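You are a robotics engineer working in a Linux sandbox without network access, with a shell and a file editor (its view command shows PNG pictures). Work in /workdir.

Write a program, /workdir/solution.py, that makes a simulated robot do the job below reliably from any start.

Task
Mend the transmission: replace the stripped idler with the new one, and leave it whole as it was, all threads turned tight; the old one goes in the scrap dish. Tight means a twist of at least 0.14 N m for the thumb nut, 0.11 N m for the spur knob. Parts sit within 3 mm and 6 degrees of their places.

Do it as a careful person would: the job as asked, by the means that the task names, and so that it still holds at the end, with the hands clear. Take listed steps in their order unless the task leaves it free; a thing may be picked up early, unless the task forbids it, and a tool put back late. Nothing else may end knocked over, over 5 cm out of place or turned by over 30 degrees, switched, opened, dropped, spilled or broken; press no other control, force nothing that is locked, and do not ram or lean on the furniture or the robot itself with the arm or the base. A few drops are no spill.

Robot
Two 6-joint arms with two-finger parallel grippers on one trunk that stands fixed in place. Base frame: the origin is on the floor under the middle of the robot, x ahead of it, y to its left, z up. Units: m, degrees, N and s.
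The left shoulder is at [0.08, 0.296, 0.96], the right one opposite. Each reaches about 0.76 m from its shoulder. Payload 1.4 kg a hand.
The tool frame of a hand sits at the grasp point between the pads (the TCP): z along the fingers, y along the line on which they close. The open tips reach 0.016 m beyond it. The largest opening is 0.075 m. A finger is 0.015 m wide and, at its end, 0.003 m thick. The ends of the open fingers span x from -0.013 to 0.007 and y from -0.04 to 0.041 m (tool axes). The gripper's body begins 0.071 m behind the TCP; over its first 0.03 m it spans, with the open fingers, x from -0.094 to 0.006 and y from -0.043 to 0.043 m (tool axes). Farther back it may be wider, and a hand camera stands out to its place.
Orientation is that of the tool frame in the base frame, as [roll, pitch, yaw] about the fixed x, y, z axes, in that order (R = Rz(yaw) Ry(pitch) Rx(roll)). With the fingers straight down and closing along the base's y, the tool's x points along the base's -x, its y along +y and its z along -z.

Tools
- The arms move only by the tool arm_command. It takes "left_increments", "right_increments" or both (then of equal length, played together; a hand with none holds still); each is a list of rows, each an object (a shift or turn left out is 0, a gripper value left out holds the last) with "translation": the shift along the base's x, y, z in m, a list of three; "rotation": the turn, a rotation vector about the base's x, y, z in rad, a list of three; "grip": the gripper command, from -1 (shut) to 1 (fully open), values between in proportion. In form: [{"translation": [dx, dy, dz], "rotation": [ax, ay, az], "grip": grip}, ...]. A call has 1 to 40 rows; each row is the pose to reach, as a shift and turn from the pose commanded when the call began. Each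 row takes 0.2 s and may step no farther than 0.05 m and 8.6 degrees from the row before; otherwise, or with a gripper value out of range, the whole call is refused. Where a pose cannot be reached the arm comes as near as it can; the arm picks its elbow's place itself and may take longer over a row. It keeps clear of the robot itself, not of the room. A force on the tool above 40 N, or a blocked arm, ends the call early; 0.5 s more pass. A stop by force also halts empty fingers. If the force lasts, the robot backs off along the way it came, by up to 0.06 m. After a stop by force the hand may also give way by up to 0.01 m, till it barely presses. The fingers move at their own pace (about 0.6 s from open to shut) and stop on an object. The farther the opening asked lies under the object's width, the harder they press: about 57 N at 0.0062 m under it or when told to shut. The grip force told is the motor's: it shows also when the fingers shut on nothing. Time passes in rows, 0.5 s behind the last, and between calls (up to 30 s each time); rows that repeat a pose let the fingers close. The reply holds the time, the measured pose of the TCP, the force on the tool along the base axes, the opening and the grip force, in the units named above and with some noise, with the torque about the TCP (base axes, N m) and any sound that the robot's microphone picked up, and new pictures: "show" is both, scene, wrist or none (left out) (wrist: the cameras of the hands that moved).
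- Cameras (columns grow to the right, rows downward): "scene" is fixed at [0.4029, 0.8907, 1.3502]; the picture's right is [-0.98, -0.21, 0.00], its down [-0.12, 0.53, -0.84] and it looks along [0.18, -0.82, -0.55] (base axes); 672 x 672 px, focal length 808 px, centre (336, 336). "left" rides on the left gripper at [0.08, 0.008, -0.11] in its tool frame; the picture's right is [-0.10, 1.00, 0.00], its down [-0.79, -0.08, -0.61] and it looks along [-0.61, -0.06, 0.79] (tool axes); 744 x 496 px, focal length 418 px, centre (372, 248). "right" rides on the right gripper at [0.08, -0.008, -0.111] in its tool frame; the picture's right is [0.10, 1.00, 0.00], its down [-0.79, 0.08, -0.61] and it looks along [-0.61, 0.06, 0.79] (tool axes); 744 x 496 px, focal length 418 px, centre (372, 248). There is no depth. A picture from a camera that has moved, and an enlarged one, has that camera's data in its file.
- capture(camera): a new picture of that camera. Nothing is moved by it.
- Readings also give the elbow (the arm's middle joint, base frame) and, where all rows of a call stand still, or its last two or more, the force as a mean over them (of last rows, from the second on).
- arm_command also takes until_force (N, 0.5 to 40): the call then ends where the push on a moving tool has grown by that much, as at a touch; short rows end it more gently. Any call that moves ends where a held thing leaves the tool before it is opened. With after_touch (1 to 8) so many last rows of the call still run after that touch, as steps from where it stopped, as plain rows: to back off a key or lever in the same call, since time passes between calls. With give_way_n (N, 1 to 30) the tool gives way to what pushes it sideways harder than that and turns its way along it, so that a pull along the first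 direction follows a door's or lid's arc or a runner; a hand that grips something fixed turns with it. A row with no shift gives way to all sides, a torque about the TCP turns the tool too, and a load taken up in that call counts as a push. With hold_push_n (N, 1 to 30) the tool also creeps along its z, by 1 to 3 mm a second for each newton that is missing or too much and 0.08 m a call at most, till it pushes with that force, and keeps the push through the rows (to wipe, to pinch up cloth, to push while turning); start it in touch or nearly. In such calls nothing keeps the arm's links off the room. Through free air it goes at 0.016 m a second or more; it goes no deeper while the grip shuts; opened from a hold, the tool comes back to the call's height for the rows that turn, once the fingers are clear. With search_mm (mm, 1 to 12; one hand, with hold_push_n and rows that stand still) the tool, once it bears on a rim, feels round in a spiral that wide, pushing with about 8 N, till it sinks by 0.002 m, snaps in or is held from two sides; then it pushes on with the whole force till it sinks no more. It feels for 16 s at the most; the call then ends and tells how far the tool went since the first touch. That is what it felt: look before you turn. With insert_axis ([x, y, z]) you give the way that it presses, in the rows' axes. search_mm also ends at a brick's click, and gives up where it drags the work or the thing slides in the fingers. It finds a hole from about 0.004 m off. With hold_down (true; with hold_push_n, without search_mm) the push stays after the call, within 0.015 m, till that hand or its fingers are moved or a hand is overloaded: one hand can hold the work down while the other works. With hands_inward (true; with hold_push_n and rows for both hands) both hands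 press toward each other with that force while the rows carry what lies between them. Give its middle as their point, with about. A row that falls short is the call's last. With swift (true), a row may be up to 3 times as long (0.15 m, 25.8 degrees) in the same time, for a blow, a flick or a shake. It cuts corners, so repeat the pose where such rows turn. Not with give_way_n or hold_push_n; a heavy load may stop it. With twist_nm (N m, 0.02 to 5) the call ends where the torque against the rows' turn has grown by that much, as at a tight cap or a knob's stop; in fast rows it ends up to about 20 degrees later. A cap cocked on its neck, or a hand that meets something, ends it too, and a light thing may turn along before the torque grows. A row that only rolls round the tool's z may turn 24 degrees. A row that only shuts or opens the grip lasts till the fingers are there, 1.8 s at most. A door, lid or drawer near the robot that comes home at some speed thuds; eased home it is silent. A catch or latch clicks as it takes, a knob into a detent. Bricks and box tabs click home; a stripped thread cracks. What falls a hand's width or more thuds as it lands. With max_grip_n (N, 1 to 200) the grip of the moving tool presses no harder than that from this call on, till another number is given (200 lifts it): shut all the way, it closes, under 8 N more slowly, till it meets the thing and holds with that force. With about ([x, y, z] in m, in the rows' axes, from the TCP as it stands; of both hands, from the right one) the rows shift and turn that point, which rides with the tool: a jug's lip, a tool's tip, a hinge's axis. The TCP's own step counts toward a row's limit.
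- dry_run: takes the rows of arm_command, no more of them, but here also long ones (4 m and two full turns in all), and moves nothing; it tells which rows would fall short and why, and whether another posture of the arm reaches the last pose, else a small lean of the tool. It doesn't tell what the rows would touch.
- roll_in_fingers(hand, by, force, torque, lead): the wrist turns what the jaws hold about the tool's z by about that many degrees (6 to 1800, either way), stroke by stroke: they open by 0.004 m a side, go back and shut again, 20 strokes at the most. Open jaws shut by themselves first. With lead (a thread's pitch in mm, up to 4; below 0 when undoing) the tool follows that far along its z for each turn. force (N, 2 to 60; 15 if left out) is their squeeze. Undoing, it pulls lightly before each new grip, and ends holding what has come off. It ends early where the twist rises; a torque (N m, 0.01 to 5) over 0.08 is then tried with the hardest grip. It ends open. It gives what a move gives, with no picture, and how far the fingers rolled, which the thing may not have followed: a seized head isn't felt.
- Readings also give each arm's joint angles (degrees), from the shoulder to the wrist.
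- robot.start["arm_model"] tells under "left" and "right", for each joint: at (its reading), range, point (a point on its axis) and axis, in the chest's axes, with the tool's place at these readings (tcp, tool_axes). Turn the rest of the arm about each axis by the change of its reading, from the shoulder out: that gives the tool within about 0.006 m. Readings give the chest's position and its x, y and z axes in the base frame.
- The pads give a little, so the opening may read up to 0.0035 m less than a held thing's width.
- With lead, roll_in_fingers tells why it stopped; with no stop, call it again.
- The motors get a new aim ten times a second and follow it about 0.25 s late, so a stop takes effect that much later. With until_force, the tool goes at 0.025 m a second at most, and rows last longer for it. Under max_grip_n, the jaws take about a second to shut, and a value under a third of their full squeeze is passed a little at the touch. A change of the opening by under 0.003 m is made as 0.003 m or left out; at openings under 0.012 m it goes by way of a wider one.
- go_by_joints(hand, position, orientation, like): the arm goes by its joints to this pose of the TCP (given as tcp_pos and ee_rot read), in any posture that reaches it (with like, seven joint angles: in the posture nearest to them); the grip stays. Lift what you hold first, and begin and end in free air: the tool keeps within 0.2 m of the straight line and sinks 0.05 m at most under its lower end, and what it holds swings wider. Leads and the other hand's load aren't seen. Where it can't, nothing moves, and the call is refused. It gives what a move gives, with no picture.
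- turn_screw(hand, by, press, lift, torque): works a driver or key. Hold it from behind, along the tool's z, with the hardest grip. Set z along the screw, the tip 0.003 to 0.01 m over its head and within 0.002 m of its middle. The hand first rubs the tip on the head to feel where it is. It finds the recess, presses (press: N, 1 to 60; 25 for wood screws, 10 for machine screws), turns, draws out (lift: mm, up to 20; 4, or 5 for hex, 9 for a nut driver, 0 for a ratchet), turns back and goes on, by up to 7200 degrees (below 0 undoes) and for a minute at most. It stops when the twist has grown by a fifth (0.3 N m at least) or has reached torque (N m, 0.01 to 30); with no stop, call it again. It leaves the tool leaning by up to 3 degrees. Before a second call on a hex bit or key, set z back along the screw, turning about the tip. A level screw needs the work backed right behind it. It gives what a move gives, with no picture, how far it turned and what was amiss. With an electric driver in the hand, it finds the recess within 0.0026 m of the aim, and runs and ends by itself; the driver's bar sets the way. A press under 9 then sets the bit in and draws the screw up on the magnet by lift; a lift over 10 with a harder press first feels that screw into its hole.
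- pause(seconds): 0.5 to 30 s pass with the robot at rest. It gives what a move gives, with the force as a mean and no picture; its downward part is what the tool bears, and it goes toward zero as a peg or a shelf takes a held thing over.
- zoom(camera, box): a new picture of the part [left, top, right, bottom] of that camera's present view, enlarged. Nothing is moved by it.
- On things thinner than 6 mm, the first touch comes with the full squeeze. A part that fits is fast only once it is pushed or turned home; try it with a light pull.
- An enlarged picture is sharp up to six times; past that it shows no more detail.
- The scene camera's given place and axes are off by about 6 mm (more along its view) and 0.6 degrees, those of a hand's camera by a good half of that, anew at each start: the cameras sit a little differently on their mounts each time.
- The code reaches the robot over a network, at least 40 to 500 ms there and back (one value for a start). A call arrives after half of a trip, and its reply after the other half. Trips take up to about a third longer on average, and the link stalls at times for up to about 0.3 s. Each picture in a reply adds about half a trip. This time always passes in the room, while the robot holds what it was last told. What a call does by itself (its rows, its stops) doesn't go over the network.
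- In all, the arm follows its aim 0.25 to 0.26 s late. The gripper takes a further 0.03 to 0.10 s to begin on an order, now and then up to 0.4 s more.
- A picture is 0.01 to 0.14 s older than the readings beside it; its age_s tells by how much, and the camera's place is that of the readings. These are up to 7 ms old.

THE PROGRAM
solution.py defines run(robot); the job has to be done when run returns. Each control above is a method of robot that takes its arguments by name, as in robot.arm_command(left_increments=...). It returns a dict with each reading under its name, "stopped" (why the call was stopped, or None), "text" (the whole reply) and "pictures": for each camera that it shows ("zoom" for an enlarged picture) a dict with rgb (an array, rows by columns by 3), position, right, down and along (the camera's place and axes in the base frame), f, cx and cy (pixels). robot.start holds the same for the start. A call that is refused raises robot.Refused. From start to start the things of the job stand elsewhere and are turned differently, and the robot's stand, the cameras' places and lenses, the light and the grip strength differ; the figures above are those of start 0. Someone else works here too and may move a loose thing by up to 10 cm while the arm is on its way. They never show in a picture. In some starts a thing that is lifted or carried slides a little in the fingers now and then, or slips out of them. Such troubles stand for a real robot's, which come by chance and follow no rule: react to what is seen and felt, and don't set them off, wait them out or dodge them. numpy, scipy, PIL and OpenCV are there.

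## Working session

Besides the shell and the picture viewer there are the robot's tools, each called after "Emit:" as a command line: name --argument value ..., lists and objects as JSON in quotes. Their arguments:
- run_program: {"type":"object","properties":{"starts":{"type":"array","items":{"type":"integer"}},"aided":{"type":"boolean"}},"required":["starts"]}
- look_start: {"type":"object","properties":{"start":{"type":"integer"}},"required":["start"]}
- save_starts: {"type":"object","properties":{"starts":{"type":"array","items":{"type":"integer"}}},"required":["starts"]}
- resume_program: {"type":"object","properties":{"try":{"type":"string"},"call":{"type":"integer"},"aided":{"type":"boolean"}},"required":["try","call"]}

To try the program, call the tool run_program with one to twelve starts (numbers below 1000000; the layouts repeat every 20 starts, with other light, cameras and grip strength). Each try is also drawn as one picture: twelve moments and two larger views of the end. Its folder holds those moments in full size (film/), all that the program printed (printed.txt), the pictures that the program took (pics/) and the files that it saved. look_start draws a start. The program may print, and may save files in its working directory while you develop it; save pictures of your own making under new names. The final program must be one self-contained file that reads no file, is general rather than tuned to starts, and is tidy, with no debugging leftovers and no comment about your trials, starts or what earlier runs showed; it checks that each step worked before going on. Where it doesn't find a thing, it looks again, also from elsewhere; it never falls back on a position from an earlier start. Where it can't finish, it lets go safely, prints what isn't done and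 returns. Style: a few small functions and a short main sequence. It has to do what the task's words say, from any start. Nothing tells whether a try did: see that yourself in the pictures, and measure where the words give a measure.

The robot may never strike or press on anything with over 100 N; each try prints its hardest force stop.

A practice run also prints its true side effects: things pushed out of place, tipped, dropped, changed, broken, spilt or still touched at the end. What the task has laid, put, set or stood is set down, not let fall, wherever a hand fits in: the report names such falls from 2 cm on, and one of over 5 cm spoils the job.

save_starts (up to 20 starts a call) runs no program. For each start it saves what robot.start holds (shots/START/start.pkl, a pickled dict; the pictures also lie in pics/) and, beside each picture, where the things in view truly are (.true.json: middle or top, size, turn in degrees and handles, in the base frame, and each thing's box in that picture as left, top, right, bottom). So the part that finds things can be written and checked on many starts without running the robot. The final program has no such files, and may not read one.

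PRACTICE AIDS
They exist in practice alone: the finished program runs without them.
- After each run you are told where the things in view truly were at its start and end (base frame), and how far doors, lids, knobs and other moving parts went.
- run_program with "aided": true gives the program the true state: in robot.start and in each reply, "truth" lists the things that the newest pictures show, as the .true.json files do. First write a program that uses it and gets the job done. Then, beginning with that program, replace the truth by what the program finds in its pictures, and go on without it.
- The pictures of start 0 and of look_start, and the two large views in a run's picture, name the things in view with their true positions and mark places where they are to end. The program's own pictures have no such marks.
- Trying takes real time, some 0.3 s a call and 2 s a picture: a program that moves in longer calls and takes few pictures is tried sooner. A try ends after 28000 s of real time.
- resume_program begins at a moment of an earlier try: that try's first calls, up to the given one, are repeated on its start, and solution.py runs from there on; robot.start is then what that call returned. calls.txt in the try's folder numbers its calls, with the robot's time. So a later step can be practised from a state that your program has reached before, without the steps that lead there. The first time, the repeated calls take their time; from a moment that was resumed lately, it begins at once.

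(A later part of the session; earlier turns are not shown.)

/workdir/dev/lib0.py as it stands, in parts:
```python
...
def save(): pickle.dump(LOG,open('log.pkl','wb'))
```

View /workdir/runs/102_start215/film.png

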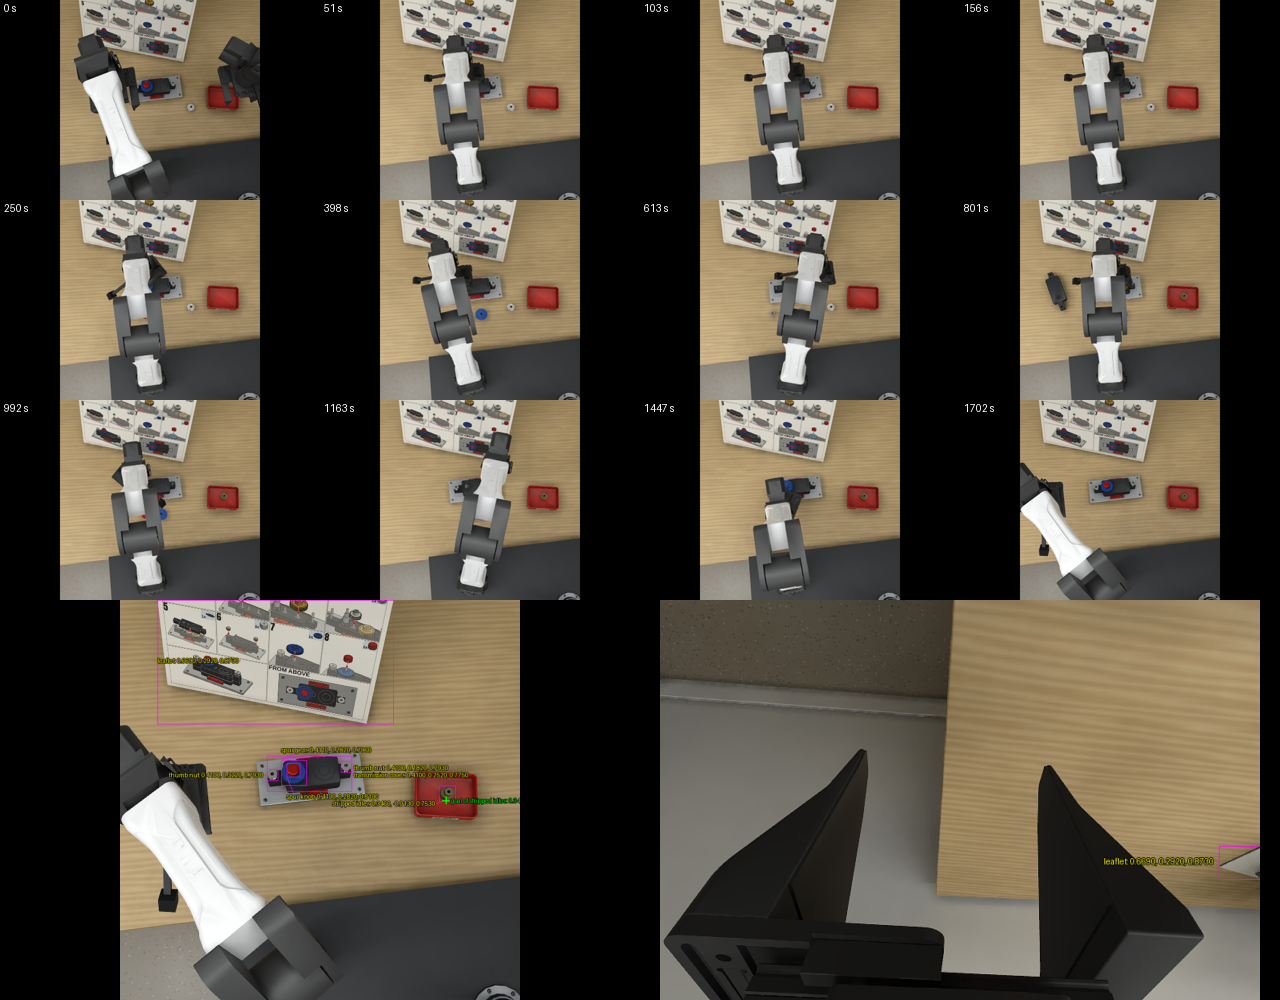

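Emit:
run_program --starts '[220,221,222,223,224,225,226,227,228,229,230,231]' --aided false

```text
start 220: the program ran to its end; ended at 1896 s after 1001 calls; force stops 0; side effects: none; picture: runs/103_start220/film.png
truly, at the start (base frame, m): idler middle [0.559, 0.036, 0.749], turned 127.0 degrees; transmission cover middle [0.56, 0.202, 0.775], turned -90.0 degrees; spur gear middle [0.56, 0.232, 0.796], turned -90.0 degrees; thumb nut middle [0.56, 0.272, 0.793], turned -90.0 degrees; thumb nut middle [0.56, 0.132, 0.793], turned -90.0 degrees; spur knob middle [0.56, 0.232, 0.81], turned -90.0 degrees; gear scrap top [0.528, -0.086, 0.744], turned -138.0 degrees; scrap dish middle [0.528, -0.086, 0.752], turned -138.0 degrees
truly, at the end (base frame, m): transmission cover middle [0.56, 0.202, 0.775], turned -90.0 degrees; spur gear middle [0.559, 0.233, 0.796], turned -88.0 degrees; thumb nut middle [0.56, 0.272, 0.793], turned -54.0 degrees; thumb nut middle [0.56, 0.132, 0.793], turned -118.0 degrees; spur knob middle [0.56, 0.232, 0.81], turned -25.0 degrees; stripped idler middle [0.532, -0.086, 0.753], turned -49.0 degrees; gear scrap top [0.529, -0.085, 0.744], turned -138.0 degrees

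start 221: the program ran to its end; ended at 1608 s after 776 calls; force stops 0; side effects: none; picture: runs/103_start221/film.png
truly, at the start (base frame, m): idler middle [0.286, 0.04, 0.749], turned -134.0 degrees; transmission cover middle [0.41, 0.102, 0.775], turned -90.0 degrees; spur gear middle [0.41, 0.132, 0.796], turned -90.0 degrees; thumb nut middle [0.41, 0.172, 0.793], turned -90.0 degrees; thumb nut middle [0.41, 0.032, 0.793], turned -90.0 degrees; spur knob middle [0.41, 0.132, 0.81], turned -90.0 degrees; gear scrap top [0.442, -0.207, 0.744], turned -76.0 degrees; scrap dish middle [0.442, -0.207, 0.752], turned -76.0 degrees; leaflet middle [0.712, 0.115, 0.873], turned -74.0 degrees
truly, at the end (base frame, m): transmission cover middle [0.41, 0.102, 0.775], turned -90.0 degrees; spur gear middle [0.41, 0.132, 0.796], turned -89.0 degrees; thumb nut middle [0.41, 0.172, 0.793], turned -40.0 degrees; thumb nut middle [0.41, 0.032, 0.793], turned -170.0 degrees; spur knob middle [0.41, 0.132, 0.81], turned -43.0 degrees; stripped idler middle [0.445, -0.208, 0.753], turned -49.0 degrees; gear scrap top [0.442, -0.207, 0.744], turned -76.0 degrees; scrap dish middle [0.442, -0.207, 0.752], turned -76.0 degrees

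start 222: the program ran to its end; ended at 1728 s after 834 calls; force stops 0; side effects: none; picture: runs/103_start222/film.png
truly, at the start (base frame, m): idler middle [0.333, -0.038, 0.749], turned -23.0 degrees; transmission cover middle [0.51, 0.102, 0.775], turned -90.0 degrees; spur gear middle [0.51, 0.132, 0.796], turned -90.0 degrees; thumb nut middle [0.51, 0.172, 0.793], turned -90.0 degrees; thumb nut middle [0.51, 0.032, 0.793], turned -90.0 degrees; spur knob middle [0.51, 0.132, 0.81], turned -90.0 degrees; gear scrap top [0.524, -0.21, 0.744], turned -91.0 degrees; scrap dish middle [0.524, -0.21, 0.752], turned -91.0 degrees
truly, at the end (base frame, m): transmission cover middle [0.511, 0.102, 0.775], turned -90.0 degrees; spur gear middle [0.51, 0.132, 0.796], turned -88.0 degrees; thumb nut middle [0.51, 0.172, 0.793], turned -38.0 degrees; thumb nut middle [0.51, 0.032, 0.793], turned -150.0 degrees; spur knob middle [0.51, 0.132, 0.81], turned -156.0 degrees; stripped idler middle [0.53, -0.211, 0.753], turned -63.0 degrees; gear scrap top [0.525, -0.21, 0.744], turned -91.0 degrees; scrap dish middle [0.525, -0.21, 0.752], turned -91.0 degrees

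start 223: the program ran to its end; ended at 1693 s after 812 calls; force stops 0; side effects: none; picture: runs/103_start223/film.png
truly, at the start (base frame, m): idler middle [0.337, 0.302, 0.749], turned -113.0 degrees; transmission cover middle [0.51, 0.202, 0.775], turned -90.0 degrees; spur gear middle [0.51, 0.232, 0.796], turned -90.0 degrees; thumb nut middle [0.51, 0.272, 0.793], turned -90.0 degrees; thumb nut middle [0.51, 0.132, 0.793], turned -90.0 degrees; spur knob middle [0.51, 0.232, 0.81], turned -90.0 degrees; gear scrap top [0.498, -0.032, 0.744], turned 52.0 degrees; scrap dish middle [0.498, -0.032, 0.752], turned 52.0 degrees
truly, at the end (base frame, m): transmission cover middle [0.511, 0.202, 0.775], turned -90.0 degrees; spur gear middle [0.51, 0.232, 0.796], turned -89.0 degrees; thumb nut middle [0.51, 0.272, 0.793], turned -38.0 degrees; thumb nut middle [0.51, 0.132, 0.793], turned -38.0 degrees; spur knob middle [0.51, 0.232, 0.81], turned -16.0 degrees; stripped idler middle [0.5, -0.033, 0.753], turned -34.0 degrees; gear scrap top [0.498, -0.032, 0.744], turned 52.0 degrees

start 224: the program ran to its end; ended at 1792 s after 772 calls; force stops 0; side effects: none; picture: runs/103_start224/film.png
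truly, at the start (base frame, m): idler middle [0.442, -0.056, 0.749], turned 21.0 degrees; transmission cover middle [0.41, 0.102, 0.775], turned -90.0 degrees; spur gear middle [0.41, 0.132, 0.796], turned -90.0 degrees; thumb nut middle [0.41, 0.172, 0.793], turned -90.0 degrees; thumb nut middle [0.41, 0.032, 0.793], turned -90.0 degrees; spur knob middle [0.41, 0.132, 0.81], turned -90.0 degrees; gear scrap top [0.579, -0.105, 0.744], turned -120.0 degrees; leaflet middle [0.68, 0.211, 0.873], turned -84.0 degrees; scrap dish middle [0.579, -0.105, 0.752], turned -120.0 degrees
truly, at the end (base frame, m): transmission cover middle [0.411, 0.102, 0.775], turned -90.0 degrees; spur gear middle [0.41, 0.132, 0.796], turned -88.0 degrees; thumb nut middle [0.41, 0.172, 0.793], turned -174.0 degrees; thumb nut middle [0.41, 0.032, 0.793], turned 171.0 degrees; spur knob middle [0.41, 0.132, 0.81], turned -150.0 degrees; stripped idler middle [0.59, -0.104, 0.753], turned -48.0 degrees; gear scrap top [0.579, -0.105, 0.744], turned -120.0 degrees

start 225: the program ran to its end; ended at 1548 s after 781 calls; force stops 0; side effects: none; picture: runs/103_start225/film.png
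truly, at the start (base frame, m): idler middle [0.53, 0.12, 0.749], turned -153.0 degrees; transmission cover middle [0.46, 0.252, 0.775], turned -90.0 degrees; spur gear middle [0.46, 0.282, 0.796], turned -90.0 degrees; thumb nut middle [0.46, 0.322, 0.793], turned -90.0 degrees; thumb nut middle [0.46, 0.182, 0.793], turned -90.0 degrees; spur knob middle [0.46, 0.282, 0.81], turned -90.0 degrees; gear scrap top [0.54, -0.082, 0.744], turned -63.0 degrees; scrap dish middle [0.54, -0.082, 0.752], turned -63.0 degrees; leaflet middle [0.718, 0.314, 0.873], turned -81.0 degrees
truly, at the end (base frame, m): transmission cover middle [0.46, 0.252, 0.775], turned -90.0 degrees; spur gear middle [0.459, 0.282, 0.796], turned -88.0 degrees; thumb nut middle [0.46, 0.322, 0.793], turned -36.0 degrees; thumb nut middle [0.46, 0.182, 0.793], turned -167.0 degrees; spur knob middle [0.46, 0.282, 0.81], turned -155.0 degrees; stripped idler middle [0.546, -0.084, 0.753], turned -46.0 degrees; gear scrap top [0.54, -0.082, 0.744], turned -62.0 degrees

start 226: the program ran to its end; ended at 1693 s after 838 calls; force stops 0; side effects: none; picture: runs/103_start226/film.png
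truly, at the start (base frame, m): idler middle [0.305, -0.042, 0.749], turned -52.0 degrees; transmission cover middle [0.41, 0.102, 0.775], turned -90.0 degrees; spur gear middle [0.41, 0.132, 0.796], turned -90.0 degrees; thumb nut middle [0.41, 0.172, 0.793], turned -90.0 degrees; thumb nut middle [0.41, 0.032, 0.793], turned -90.0 degrees; spur knob middle [0.41, 0.132, 0.81], turned -90.0 degrees; gear scrap top [0.469, -0.237, 0.744], turned -57.0 degrees; scrap dish middle [0.469, -0.237, 0.752], turned -57.0 degrees; leaflet middle [0.615, 0.226, 0.873], turned -88.0 degrees
truly, at the end (base frame, m): transmission cover middle [0.409, 0.102, 0.775], turned -90.0 degrees; spur gear middle [0.409, 0.132, 0.796], turned -88.0 degrees; thumb nut middle [0.41, 0.172, 0.793], turned -35.0 degrees; thumb nut middle [0.41, 0.032, 0.793], turned -177.0 degrees; spur knob middle [0.41, 0.132, 0.81], turned -153.0 degrees; stripped idler middle [0.474, -0.239, 0.753], turned -63.0 degrees; gear scrap top [0.47, -0.237, 0.744], turned -57.0 degrees; scrap dish middle [0.47, -0.237, 0.752], turned -57.0 degrees; leaflet middle [0.615, 0.226, 0.873], turned -88.0 degrees

start 227: the program ran to its end; ended at 1525 s after 741 calls; force stops 0; side effects: none; picture: runs/103_start227/film.png
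truly, at the start (base frame, m): idler middle [0.324, -0.003, 0.749], turned 34.0 degrees; transmission cover middle [0.36, 0.152, 0.775], turned -90.0 degrees; spur gear middle [0.36, 0.182, 0.796], turned -90.0 degrees; thumb nut middle [0.36, 0.222, 0.793], turned -90.0 degrees; thumb nut middle [0.36, 0.082, 0.793], turned -90.0 degrees; spur knob middle [0.36, 0.182, 0.81], turned -90.0 degrees; gear scrap top [0.462, -0.045, 0.744], turned -99.0 degrees; scrap dish middle [0.462, -0.045, 0.752], turned -99.0 degrees; leaflet middle [0.639, 0.17, 0.873], turned -87.0 degrees
truly, at the end (base frame, m): transmission cover middle [0.359, 0.152, 0.775], turned -90.0 degrees; spur gear middle [0.36, 0.182, 0.796], turned -89.0 degrees; thumb nut middle [0.36, 0.222, 0.793], turned -32.0 degrees; thumb nut middle [0.36, 0.082, 0.793], turned -172.0 degrees; spur knob middle [0.36, 0.182, 0.81], turned -142.0 degrees; stripped idler middle [0.466, -0.048, 0.753], turned -33.0 degrees

start 228: the program ran to its end; ended at 1874 s after 762 calls; force stops 0; side effects: none; picture: runs/103_start228/film.png
truly, at the start (base frame, m): idler middle [0.283, 0.011, 0.749], turned 175.0 degrees; transmission cover middle [0.41, 0.202, 0.775], turned -90.0 degrees; spur gear middle [0.41, 0.232, 0.796], turned -90.0 degrees; thumb nut middle [0.41, 0.272, 0.793], turned -90.0 degrees; thumb nut middle [0.41, 0.132, 0.793], turned -90.0 degrees; spur knob middle [0.41, 0.232, 0.81], turned -90.0 degrees; gear scrap top [0.4, 0.007, 0.744], turned -24.0 degrees; scrap dish middle [0.4, 0.007, 0.752], turned -24.0 degrees; leaflet middle [0.627, 0.219, 0.873], turned -85.0 degrees
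truly, at the end (base frame, m): transmission cover middle [0.409, 0.203, 0.775], turned -90.0 degrees; spur gear middle [0.41, 0.232, 0.796], turned -88.0 degrees; thumb nut middle [0.41, 0.272, 0.793], turned -36.0 degrees; thumb nut middle [0.41, 0.132, 0.793], turned -37.0 degrees; spur knob middle [0.41, 0.232, 0.81], turned -18.0 degrees; stripped idler middle [0.405, 0.004, 0.753], turned -34.0 degrees; gear scrap top [0.401, 0.006, 0.744], turned -24.0 degrees; leaflet middle [0.627, 0.219, 0.873], turned -85.0 degrees

start 229: the program ran to its end; ended at 1499 s after 717 calls; force stops 0; side effects: none; picture: runs/103_start229/film.png
truly, at the start (base frame, m): idler middle [0.394, 0.073, 0.749], turned -170.0 degrees; transmission cover middle [0.41, 0.202, 0.775], turned -90.0 degrees; spur gear middle [0.41, 0.232, 0.796], turned -90.0 degrees; thumb nut middle [0.41, 0.272, 0.793], turned -90.0 degrees; thumb nut middle [0.41, 0.132, 0.793], turned -90.0 degrees; spur knob middle [0.41, 0.232, 0.81], turned -90.0 degrees; gear scrap top [0.357, -0.076, 0.744], turned 175.0 degrees; scrap dish middle [0.357, -0.076, 0.752], turned 175.0 degrees; leaflet middle [0.653, 0.194, 0.873], turned -89.0 degrees
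truly, at the end (base frame, m): transmission cover middle [0.411, 0.202, 0.775], turned -90.0 degrees; spur gear middle [0.41, 0.232, 0.796], turned -88.0 degrees; thumb nut middle [0.41, 0.272, 0.793], turned -35.0 degrees; thumb nut middle [0.41, 0.132, 0.793], turned -170.0 degrees; spur knob middle [0.41, 0.232, 0.81], turned -23.0 degrees; stripped idler middle [0.361, -0.082, 0.753], turned -33.0 degrees; gear scrap top [0.357, -0.076, 0.744], turned 175.0 degrees; scrap dish middle [0.357, -0.076, 0.752], turned 175.0 degrees

start 230: the program ran to its end; ended at 1836 s after 980 calls; force stops 0; side effects: none; picture: runs/103_start230/film.png
truly, at the start (base frame, m): idler middle [0.545, -0.096, 0.749], turned -59.0 degrees; transmission cover middle [0.51, 0.052, 0.775], turned -90.0 degrees; spur gear middle [0.51, 0.082, 0.796], turned -90.0 degrees; thumb nut middle [0.51, 0.122, 0.793], turned -90.0 degrees; thumb nut middle [0.51, -0.018, 0.793], turned -90.0 degrees; spur knob middle [0.51, 0.082, 0.81], turned -90.0 degrees; gear scrap top [0.534, -0.265, 0.744], turned -66.0 degrees; scrap dish middle [0.534, -0.265, 0.752], turned -66.0 degrees
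truly, at the end (base frame, m): transmission cover middle [0.51, 0.052, 0.775], turned -90.0 degrees; spur gear middle [0.51, 0.082, 0.796], turned -89.0 degrees; thumb nut middle [0.51, 0.122, 0.793], turned -42.0 degrees; thumb nut middle [0.51, -0.018, 0.793], turned -127.0 degrees; spur knob middle [0.51, 0.082, 0.81], turned -13.0 degrees; stripped idler middle [0.538, -0.265, 0.753], turned -61.0 degrees; gear scrap top [0.534, -0.265, 0.744], turned -66.0 degrees; scrap dish middle [0.534, -0.265, 0.752], turned -66.0 degrees

start 231: the program ran to its end; ended at 1834 s after 986 calls; force stops 0; side effects: none; picture: runs/103_start231/film.png
truly, at the start (base frame, m): idler middle [0.611, -0.005, 0.749], turned -132.0 degrees; transmission cover middle [0.56, 0.152, 0.775], turned -90.0 degrees; spur gear middle [0.56, 0.182, 0.796], turned -90.0 degrees; thumb nut middle [0.56, 0.222, 0.793], turned -90.0 degrees; thumb nut middle [0.56, 0.082, 0.793], turned -90.0 degrees; spur knob middle [0.56, 0.182, 0.81], turned -90.0 degrees; gear scrap top [0.501, -0.125, 0.744], turned -103.0 degrees; scrap dish middle [0.501, -0.125, 0.752], turned -103.0 degrees
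truly, at the end (base frame, m): transmission cover middle [0.56, 0.152, 0.775], turned -90.0 degrees; spur gear middle [0.56, 0.182, 0.796], turned -88.0 degrees; thumb nut middle [0.56, 0.222, 0.793], turned -48.0 degrees; thumb nut middle [0.56, 0.082, 0.793], turned -110.0 degrees; spur knob middle [0.56, 0.182, 0.81], turned -28.0 degrees; stripped idler middle [0.508, -0.127, 0.753], turned -52.0 degrees; gear scrap top [0.502, -0.125, 0.744], turned -103.0 degrees; scrap dish middle [0.502, -0.125, 0.752], turned -103.0 degrees
```

```bash
cd /workdir; for d in runs/103_*; do echo "$d: $(grep -c . $d/printed.txt) lines"; cut -c1-220 $d/printed.txt; done; cmp solution.py bak/final_102.py && echo same; ls runs/103_start220/film | tail -4; python3 - <<'EOF'
from PIL import Image
import glob
fs=sorted(glob.glob('runs/103_*/film.png'))
S=Image.new('RGB',(1600,1200))
for i,f in enumerate(fs):
    S.paste(Image.open(f).crop((120,600,520,1000)),((i%4)*400,(i//4)*400))
S.save('sheet.png')
EOF
```

```text
runs/103_start220: 0 lines
runs/103_start221: 0 lines
runs/103_start222: 0 lines
runs/103_start223: 0 lines
runs/103_start224: 0 lines
runs/103_start225: 0 lines
runs/103_start226: 0 lines
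runs/103_start227: 0 lines
runs/103_start228: 0 lines
runs/103_start229: 0 lines
runs/103_start230: 0 lines
runs/103_start231: 0 lines
same
08_1045s.png
09_1288s.png
10_1585s.png
11_1896s.png
```

View /workdir/sheet.png

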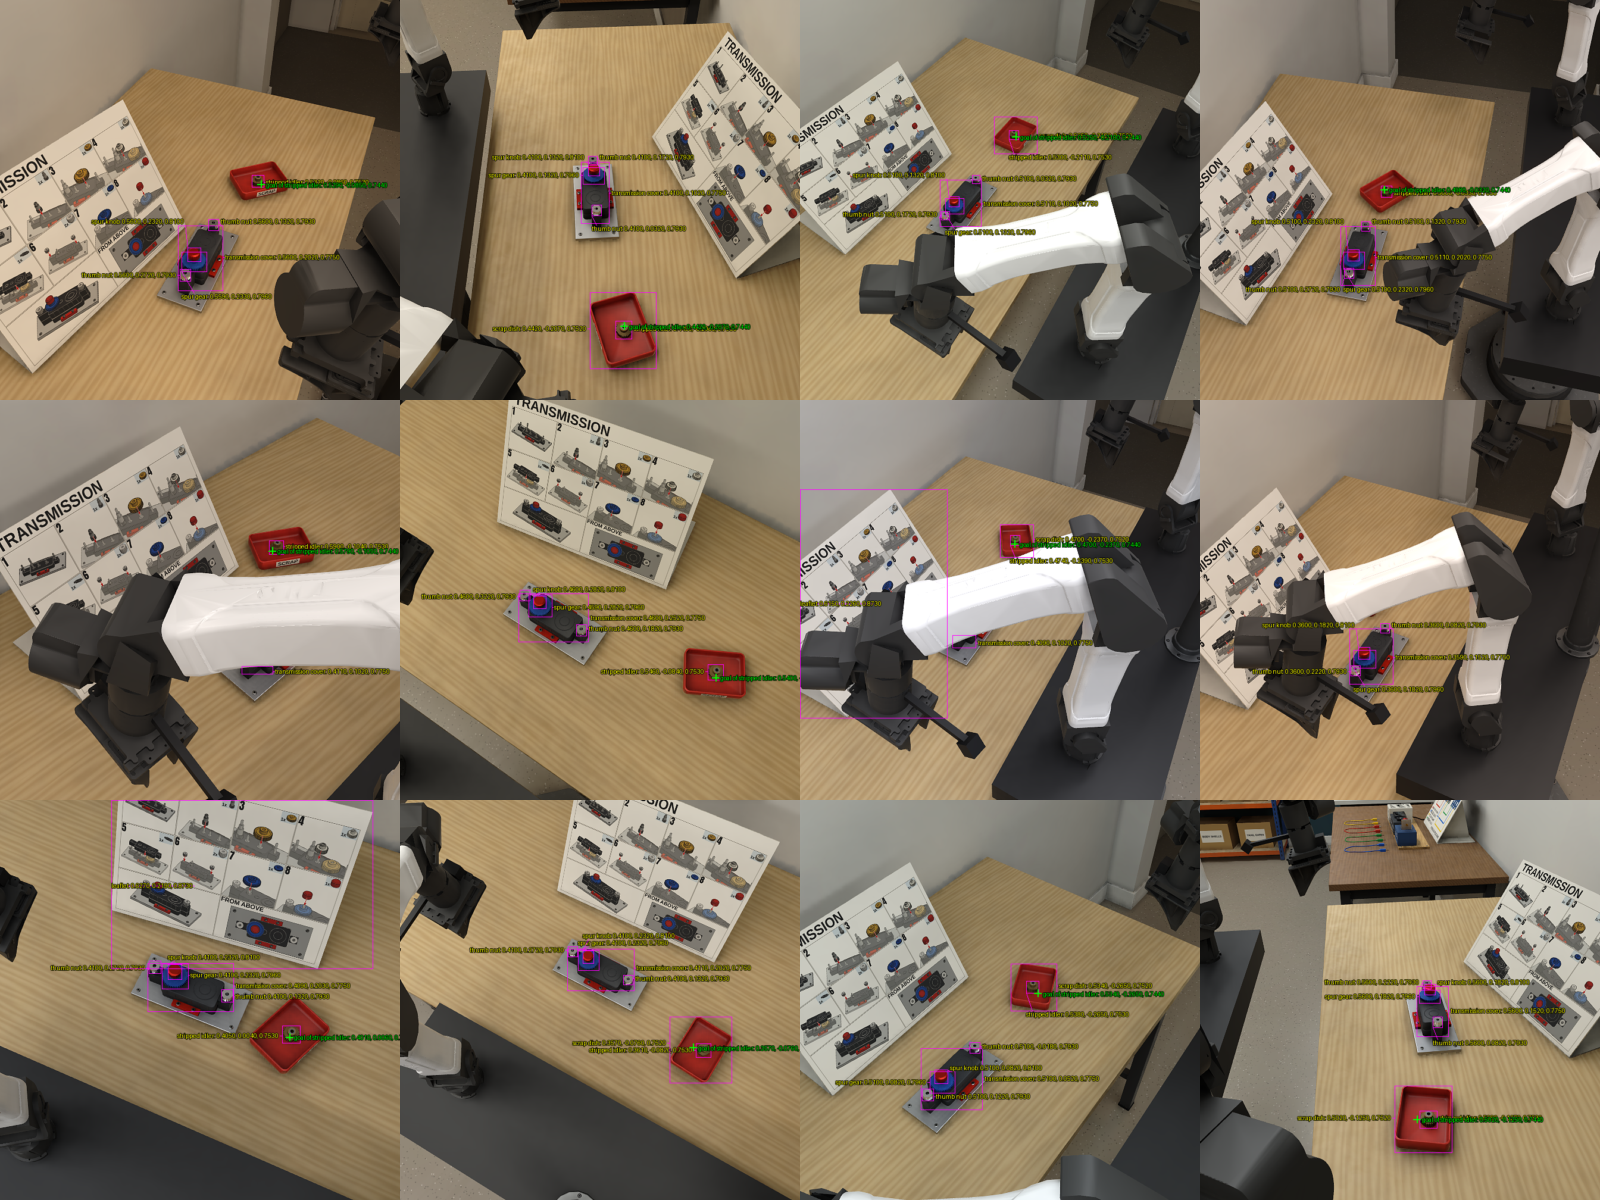

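Emit:
run_program --starts '[187,188,200,205,206,207]' --aided false

```text
start 187: the program ran to its end; ended at 1568 s after 706 calls; force stops 0; side effects: none; picture: runs/104_start187/film.png
truly, at the start (base frame, m): idler middle [0.324, -0.003, 0.749], turned 34.0 degrees; transmission cover middle [0.36, 0.152, 0.775], turned -90.0 degrees; spur gear middle [0.36, 0.182, 0.796], turned -90.0 degrees; thumb nut middle [0.36, 0.222, 0.793], turned -90.0 degrees; thumb nut middle [0.36, 0.082, 0.793], turned -90.0 degrees; spur knob middle [0.36, 0.182, 0.81], turned -90.0 degrees; gear scrap top [0.462, -0.045, 0.744], turned -99.0 degrees; scrap dish middle [0.462, -0.045, 0.752], turned -99.0 degrees; leaflet middle [0.639, 0.17, 0.873], turned -87.0 degrees
truly, at the end (base frame, m): transmission cover middle [0.36, 0.152, 0.775], turned -90.0 degrees; spur gear middle [0.36, 0.182, 0.796], turned -88.0 degrees; thumb nut middle [0.36, 0.222, 0.793], turned -51.0 degrees; thumb nut middle [0.36, 0.082, 0.793], turned -177.0 degrees; spur knob middle [0.36, 0.182, 0.81], turned -143.0 degrees; stripped idler middle [0.464, -0.048, 0.753], turned -34.0 degrees; gear scrap top [0.462, -0.045, 0.744], turned -99.0 degrees

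start 188: the program ran to its end; ended at 1511 s after 717 calls; force stops 0; side effects: none; picture: runs/104_start188/film.png
truly, at the start (base frame, m): idler middle [0.283, 0.011, 0.749], turned 175.0 degrees; transmission cover middle [0.41, 0.202, 0.775], turned -90.0 degrees; spur gear middle [0.41, 0.232, 0.796], turned -90.0 degrees; thumb nut middle [0.41, 0.272, 0.793], turned -90.0 degrees; thumb nut middle [0.41, 0.132, 0.793], turned -90.0 degrees; spur knob middle [0.41, 0.232, 0.81], turned -90.0 degrees; gear scrap top [0.4, 0.007, 0.744], turned -24.0 degrees; scrap dish middle [0.4, 0.007, 0.752], turned -24.0 degrees; leaflet middle [0.627, 0.219, 0.873], turned -85.0 degrees
truly, at the end (base frame, m): transmission cover middle [0.41, 0.202, 0.775], turned -90.0 degrees; spur gear middle [0.409, 0.233, 0.796], turned -88.0 degrees; thumb nut middle [0.41, 0.272, 0.793], turned -46.0 degrees; thumb nut middle [0.41, 0.132, 0.793], turned 173.0 degrees; spur knob middle [0.41, 0.232, 0.81], turned -153.0 degrees; stripped idler middle [0.404, 0.003, 0.753], turned -33.0 degrees; gear scrap top [0.401, 0.007, 0.744], turned -24.0 degrees; leaflet middle [0.627, 0.219, 0.873], turned -85.0 degrees

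start 200: the program ran to its end; ended at 1917 s after 935 calls; force stops 0; side effects: none; picture: runs/104_start200/film.png
truly, at the start (base frame, m): idler middle [0.559, 0.036, 0.749], turned 127.0 degrees; transmission cover middle [0.56, 0.202, 0.775], turned -90.0 degrees; spur gear middle [0.56, 0.232, 0.796], turned -90.0 degrees; thumb nut middle [0.56, 0.272, 0.793], turned -90.0 degrees; thumb nut middle [0.56, 0.132, 0.793], turned -90.0 degrees; spur knob middle [0.56, 0.232, 0.81], turned -90.0 degrees; gear scrap top [0.528, -0.086, 0.744], turned -138.0 degrees; scrap dish middle [0.528, -0.086, 0.752], turned -138.0 degrees
truly, at the end (base frame, m): transmission cover middle [0.561, 0.201, 0.775], turned -90.0 degrees; spur gear middle [0.56, 0.232, 0.796], turned -88.0 degrees; thumb nut middle [0.56, 0.272, 0.793], turned -64.0 degrees; thumb nut middle [0.56, 0.132, 0.793], turned -51.0 degrees; spur knob middle [0.56, 0.232, 0.81], turned -147.0 degrees; stripped idler middle [0.532, -0.086, 0.753], turned -49.0 degrees; gear scrap top [0.529, -0.086, 0.744], turned -138.0 degrees

start 205: the program ran to its end; ended at 1653 s after 802 calls; force stops 0; side effects: none; picture: runs/104_start205/film.png
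truly, at the start (base frame, m): idler middle [0.53, 0.12, 0.749], turned -153.0 degrees; transmission cover middle [0.46, 0.252, 0.775], turned -90.0 degrees; spur gear middle [0.46, 0.282, 0.796], turned -90.0 degrees; thumb nut middle [0.46, 0.322, 0.793], turned -90.0 degrees; thumb nut middle [0.46, 0.182, 0.793], turned -90.0 degrees; spur knob middle [0.46, 0.282, 0.81], turned -90.0 degrees; gear scrap top [0.54, -0.082, 0.744], turned -63.0 degrees; scrap dish middle [0.54, -0.082, 0.752], turned -63.0 degrees
truly, at the end (base frame, m): transmission cover middle [0.46, 0.252, 0.775], turned -90.0 degrees; spur gear middle [0.46, 0.282, 0.796], turned -87.0 degrees; thumb nut middle [0.46, 0.322, 0.793], turned -59.0 degrees; thumb nut middle [0.46, 0.182, 0.793], turned -38.0 degrees; spur knob middle [0.46, 0.282, 0.81], turned -163.0 degrees; stripped idler middle [0.544, -0.081, 0.753], turned -48.0 degrees; gear scrap top [0.54, -0.082, 0.744], turned -63.0 degrees

start 206: the program ran to its end; ended at 1747 s after 925 calls; force stops 0; side effects: none; picture: runs/104_start206/film.png
truly, at the start (base frame, m): idler middle [0.305, -0.042, 0.749], turned -52.0 degrees; transmission cover middle [0.41, 0.102, 0.775], turned -90.0 degrees; spur gear middle [0.41, 0.132, 0.796], turned -90.0 degrees; thumb nut middle [0.41, 0.172, 0.793], turned -90.0 degrees; thumb nut middle [0.41, 0.032, 0.793], turned -90.0 degrees; spur knob middle [0.41, 0.132, 0.81], turned -90.0 degrees; scrap dish middle [0.469, -0.237, 0.752], turned -57.0 degrees
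truly, at the end (base frame, m): transmission cover middle [0.41, 0.101, 0.775], turned -90.0 degrees; spur gear middle [0.41, 0.132, 0.796], turned -88.0 degrees; thumb nut middle [0.41, 0.172, 0.793], turned -46.0 degrees; thumb nut middle [0.41, 0.032, 0.793], turned -18.0 degrees; spur knob middle [0.41, 0.132, 0.81], turned -149.0 degrees; stripped idler middle [0.472, -0.24, 0.753], turned -63.0 degrees; gear scrap top [0.47, -0.237, 0.744], turned -57.0 degrees; scrap dish middle [0.47, -0.237, 0.752], turned -57.0 degrees; leaflet middle [0.615, 0.226, 0.873], turned -88.0 degrees
Trouble: the right thumb nut is not on its seat
Trouble: the fingers missed the right thumb nut
Trouble: the right thumb nut was not found
Trouble: the right thumb nut does not show from close by

start 207: the program ran to its end; ended at 1584 s after 718 calls; force stops 0; side effects: none; picture: runs/104_start207/film.png
truly, at the start (base frame, m): idler middle [0.324, -0.003, 0.749], turned 34.0 degrees; transmission cover middle [0.36, 0.152, 0.775], turned -90.0 degrees; spur gear middle [0.36, 0.182, 0.796], turned -90.0 degrees; thumb nut middle [0.36, 0.222, 0.793], turned -90.0 degrees; thumb nut middle [0.36, 0.082, 0.793], turned -90.0 degrees; spur knob middle [0.36, 0.182, 0.81], turned -90.0 degrees; gear scrap top [0.462, -0.045, 0.744], turned -99.0 degrees; scrap dish middle [0.462, -0.045, 0.752], turned -99.0 degrees; leaflet middle [0.639, 0.171, 0.873], turned -87.0 degrees
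truly, at the end (base frame, m): transmission cover middle [0.36, 0.151, 0.775], turned -90.0 degrees; spur gear middle [0.36, 0.182, 0.796], turned -88.0 degrees; thumb nut middle [0.36, 0.222, 0.793], turned -35.0 degrees; thumb nut middle [0.36, 0.082, 0.793], turned -170.0 degrees; spur knob middle [0.36, 0.182, 0.81], turned -142.0 degrees; stripped idler middle [0.464, -0.052, 0.753], turned -34.0 degrees; gear scrap top [0.462, -0.045, 0.744], turned -99.0 degrees
Trouble: the left arm stopped in row 4 (left hand): the held thing left the tool; the commanded pose is now the measured one
```

```bash
cd /workdir; cat dev/sheet.py; ls runs/104_start206/pics | grep png | sort -n | tr '\n' ' ' | cut -c1-3500; echo; sed -n 1,3p runs/104_start206/calls.txt; grep -n go_by runs/104_start206/calls.txt runs/104_start207/calls.txt
```

```text
import sys
from PIL import Image, ImageDraw
d,cols,w=sys.argv[1],int(sys.argv[2]),int(sys.argv[3]); names=sys.argv[4:]
import glob
h=w*2//3; rows=-(-len(names)//cols); S=Image.new('RGB',(cols*w,rows*h))
for i,n in enumerate(names):
    im=Image.open(glob.glob(f'{d}/pics/{n}_*.png')[0]).convert('RGB').resize((w,h)); ImageDraw.Draw(im).text((4,4),n,fill=(255,255,0)); S.paste(im,(i%cols*w,i//cols*h))
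S.save('/workdir/sheet.png')
000_left.png 000_right.png 000_scene.png 004_left.png 006_left.png 009_left.png 011_left.png 013_left.png 018_right.png 020_right.png 022_right.png 025_right.png 027_right.png 028_zoom.png 030_right.png 034_left.png 035_zoom.png 120_zoom.png 121_left.png 133_left.png 134_zoom.png 144_zoom.png 145_left.png 158_left.png 159_zoom.png 230_zoom.png 231_left.png 243_left.png 244_zoom.png 312_zoom.png 313_left.png 324_left.png 325_zoom.png 334_zoom.png 335_left.png 347_left.png 349_left.png 350_zoom.png 361_zoom.png 362_left.png 376_zoom.png 386_zoom.png 387_right.png 398_zoom.png 402_zoom.png 417_left.png 418_zoom.png 422_left.png 437_left.png 441_left.png 442_zoom.png 445_zoom.png 453_left.png 455_left.png 456_zoom.png 458_left.png 472_left.png 476_left.png 477_zoom.png 479_zoom.png 488_left.png 489_zoom.png 491_left.png 494_left.png 496_left.png 498_left.png 500_left.png 504_left.png 505_zoom.png 507_left.png 508_zoom.png 572_left.png 573_zoom.png 575_zoom.png 585_left.png 586_zoom.png 588_left.png 594_left.png 596_left.png 598_left.png 600_left.png 604_left.png 605_zoom.png 606_zoom.png 607_zoom.png 608_zoom.png 609_zoom.png 615_left.png 616_zoom.png 617_zoom.png 618_zoom.png 619_zoom.png 620_zoom.png 632_zoom.png 634_left.png 636_left.png 638_left.png 640_left.png 642_left.png 643_zoom.png 645_left.png 647_left.png 649_left.png 652_left.png 654_left.png 657_right.png 659_right.png 661_right.png 662_zoom.png 665_left.png 668_right.png 669_zoom.png 672_left.png 674_left.png 680_left.png 681_zoom.png 682_zoom.png 683_zoom.png 684_zoom.png 687_zoom.png 694_right.png 695_zoom.png 696_zoom.png 697_zoom.png 698_zoom.png 699_zoom.png 700_zoom.png 701_zoom.png 703_zoom.png 713_zoom.png 714_zoom.png 715_zoom.png 716_right.png 729_right.png 730_zoom.png 731_zoom.png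 732_zoom.png 733_zoom.png 734_zoom.png 737_zoom.png 746_left.png 747_zoom.png 749_left.png 757_left.png 759_left.png 761_left.png 763_left.png 765_left.png 767_left.png 769_left.png 773_left.png 774_zoom.png 776_left.png 777_zoom.png 844_left.png 845_zoom.png 847_zoom.png 858_left.png 859_zoom.png 861_left.png 868_left.png 870_left.png 872_left.png 874_left.png 878_left.png 879_zoom.png 881_zoom.png 893_left.png 894_zoom.png 896_left.png 901_left.png 903_left.png 905_left.png 907_left.png 909_left.png 911_left.png 913_left.png 917_left.png 918_zoom.png 920_left.png 921_zoom.png 986_left.png 987_zoom.png 989_zoom.png 

1 3.1 s arm_command
2 5.7 s arm_command
3 5.8 s capture
runs/104_start206/calls.txt:557:557 1062.3 s go_by_joints
runs/104_start206/calls.txt:574:574 1076.7 s go_by_joints
runs/104_start206/calls.txt:621:621 1142.0 s go_by_joints
runs/104_start206/calls.txt:634:634 1161.5 s go_by_joints
runs/104_start207/calls.txt:369:369 740.1 s go_by_joints
```

```bash
cd /workdir; python3 dev/sheet.py runs/104_start206 4 440 585 586 594 600 604 605 615 634 636 669 680 687 694 703 729 737
```

```text
(no output)
```

View /workdir/sheet.png

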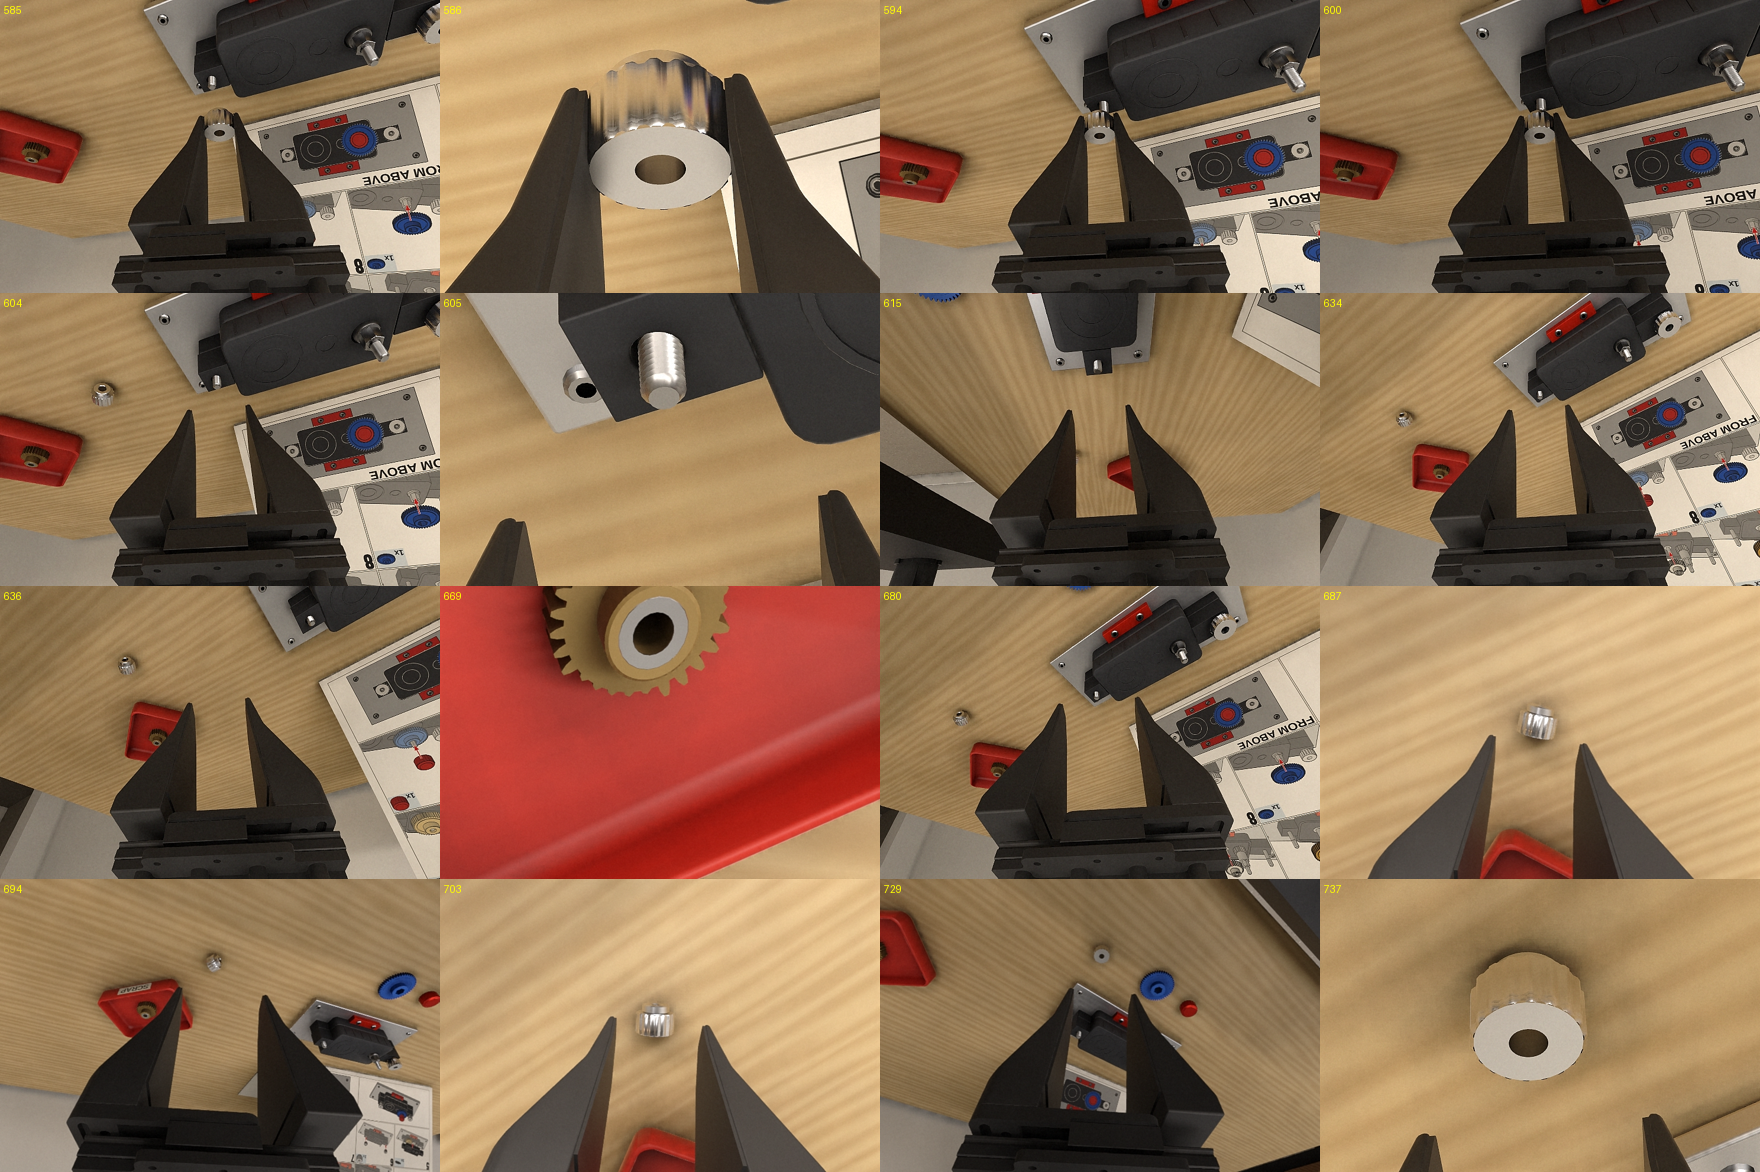

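```bash
cd /workdir; python3 - <<'EOF'
from PIL import Image, ImageDraw
import glob
names=[588,594,596,598,600,491,494,496,498,500,749,757,761,765,769]
S=Image.new('RGB',(1750,1260))
for i,n in enumerate(names):
    im=Image.open(glob.glob(f'runs/104_start206/pics/{n}_*.png')[0]).convert('RGB').crop((322,135,422,255)).resize((350,420),Image.LANCZOS)
    ImageDraw.Draw(im).text((4,4),str(n),fill=(255,255,0)); S.paste(im,(i%5*350,i//5*420))
S.save('sheet.png')
EOF
sed -n 530,558p runs/104_start206/calls.txt | tr '\n' ';'
```

```text
530 1043.1 s capture;531 1043.4 s zoom;532 1044.8 s arm_command;533 1044.9 s capture;534 1045.9 s arm_command;535 1046.7 s arm_command;536 1047.5 s arm_command;537 1048.9 s arm_command;538 1049.0 s capture;539 1050.8 s arm_command;540 1050.9 s capture;541 1053.2 s arm_command;542 1053.3 s capture;543 1054.9 s arm_command;544 1055.0 s capture;545 1055.9 s arm_command;546 1057.3 s arm_command;547 1058.1 s arm_command;548 1058.2 s capture;549 1058.4 s zoom;550 1058.6 s zoom;551 1058.8 s zoom;552 1059.0 s zoom;553 1059.2 s zoom;554 1060.2 s arm_command;555 1060.3 s dry_run;556 1061.5 s arm_command;557 1062.3 s go_by_joints;558 1066.1 s arm_command;
```

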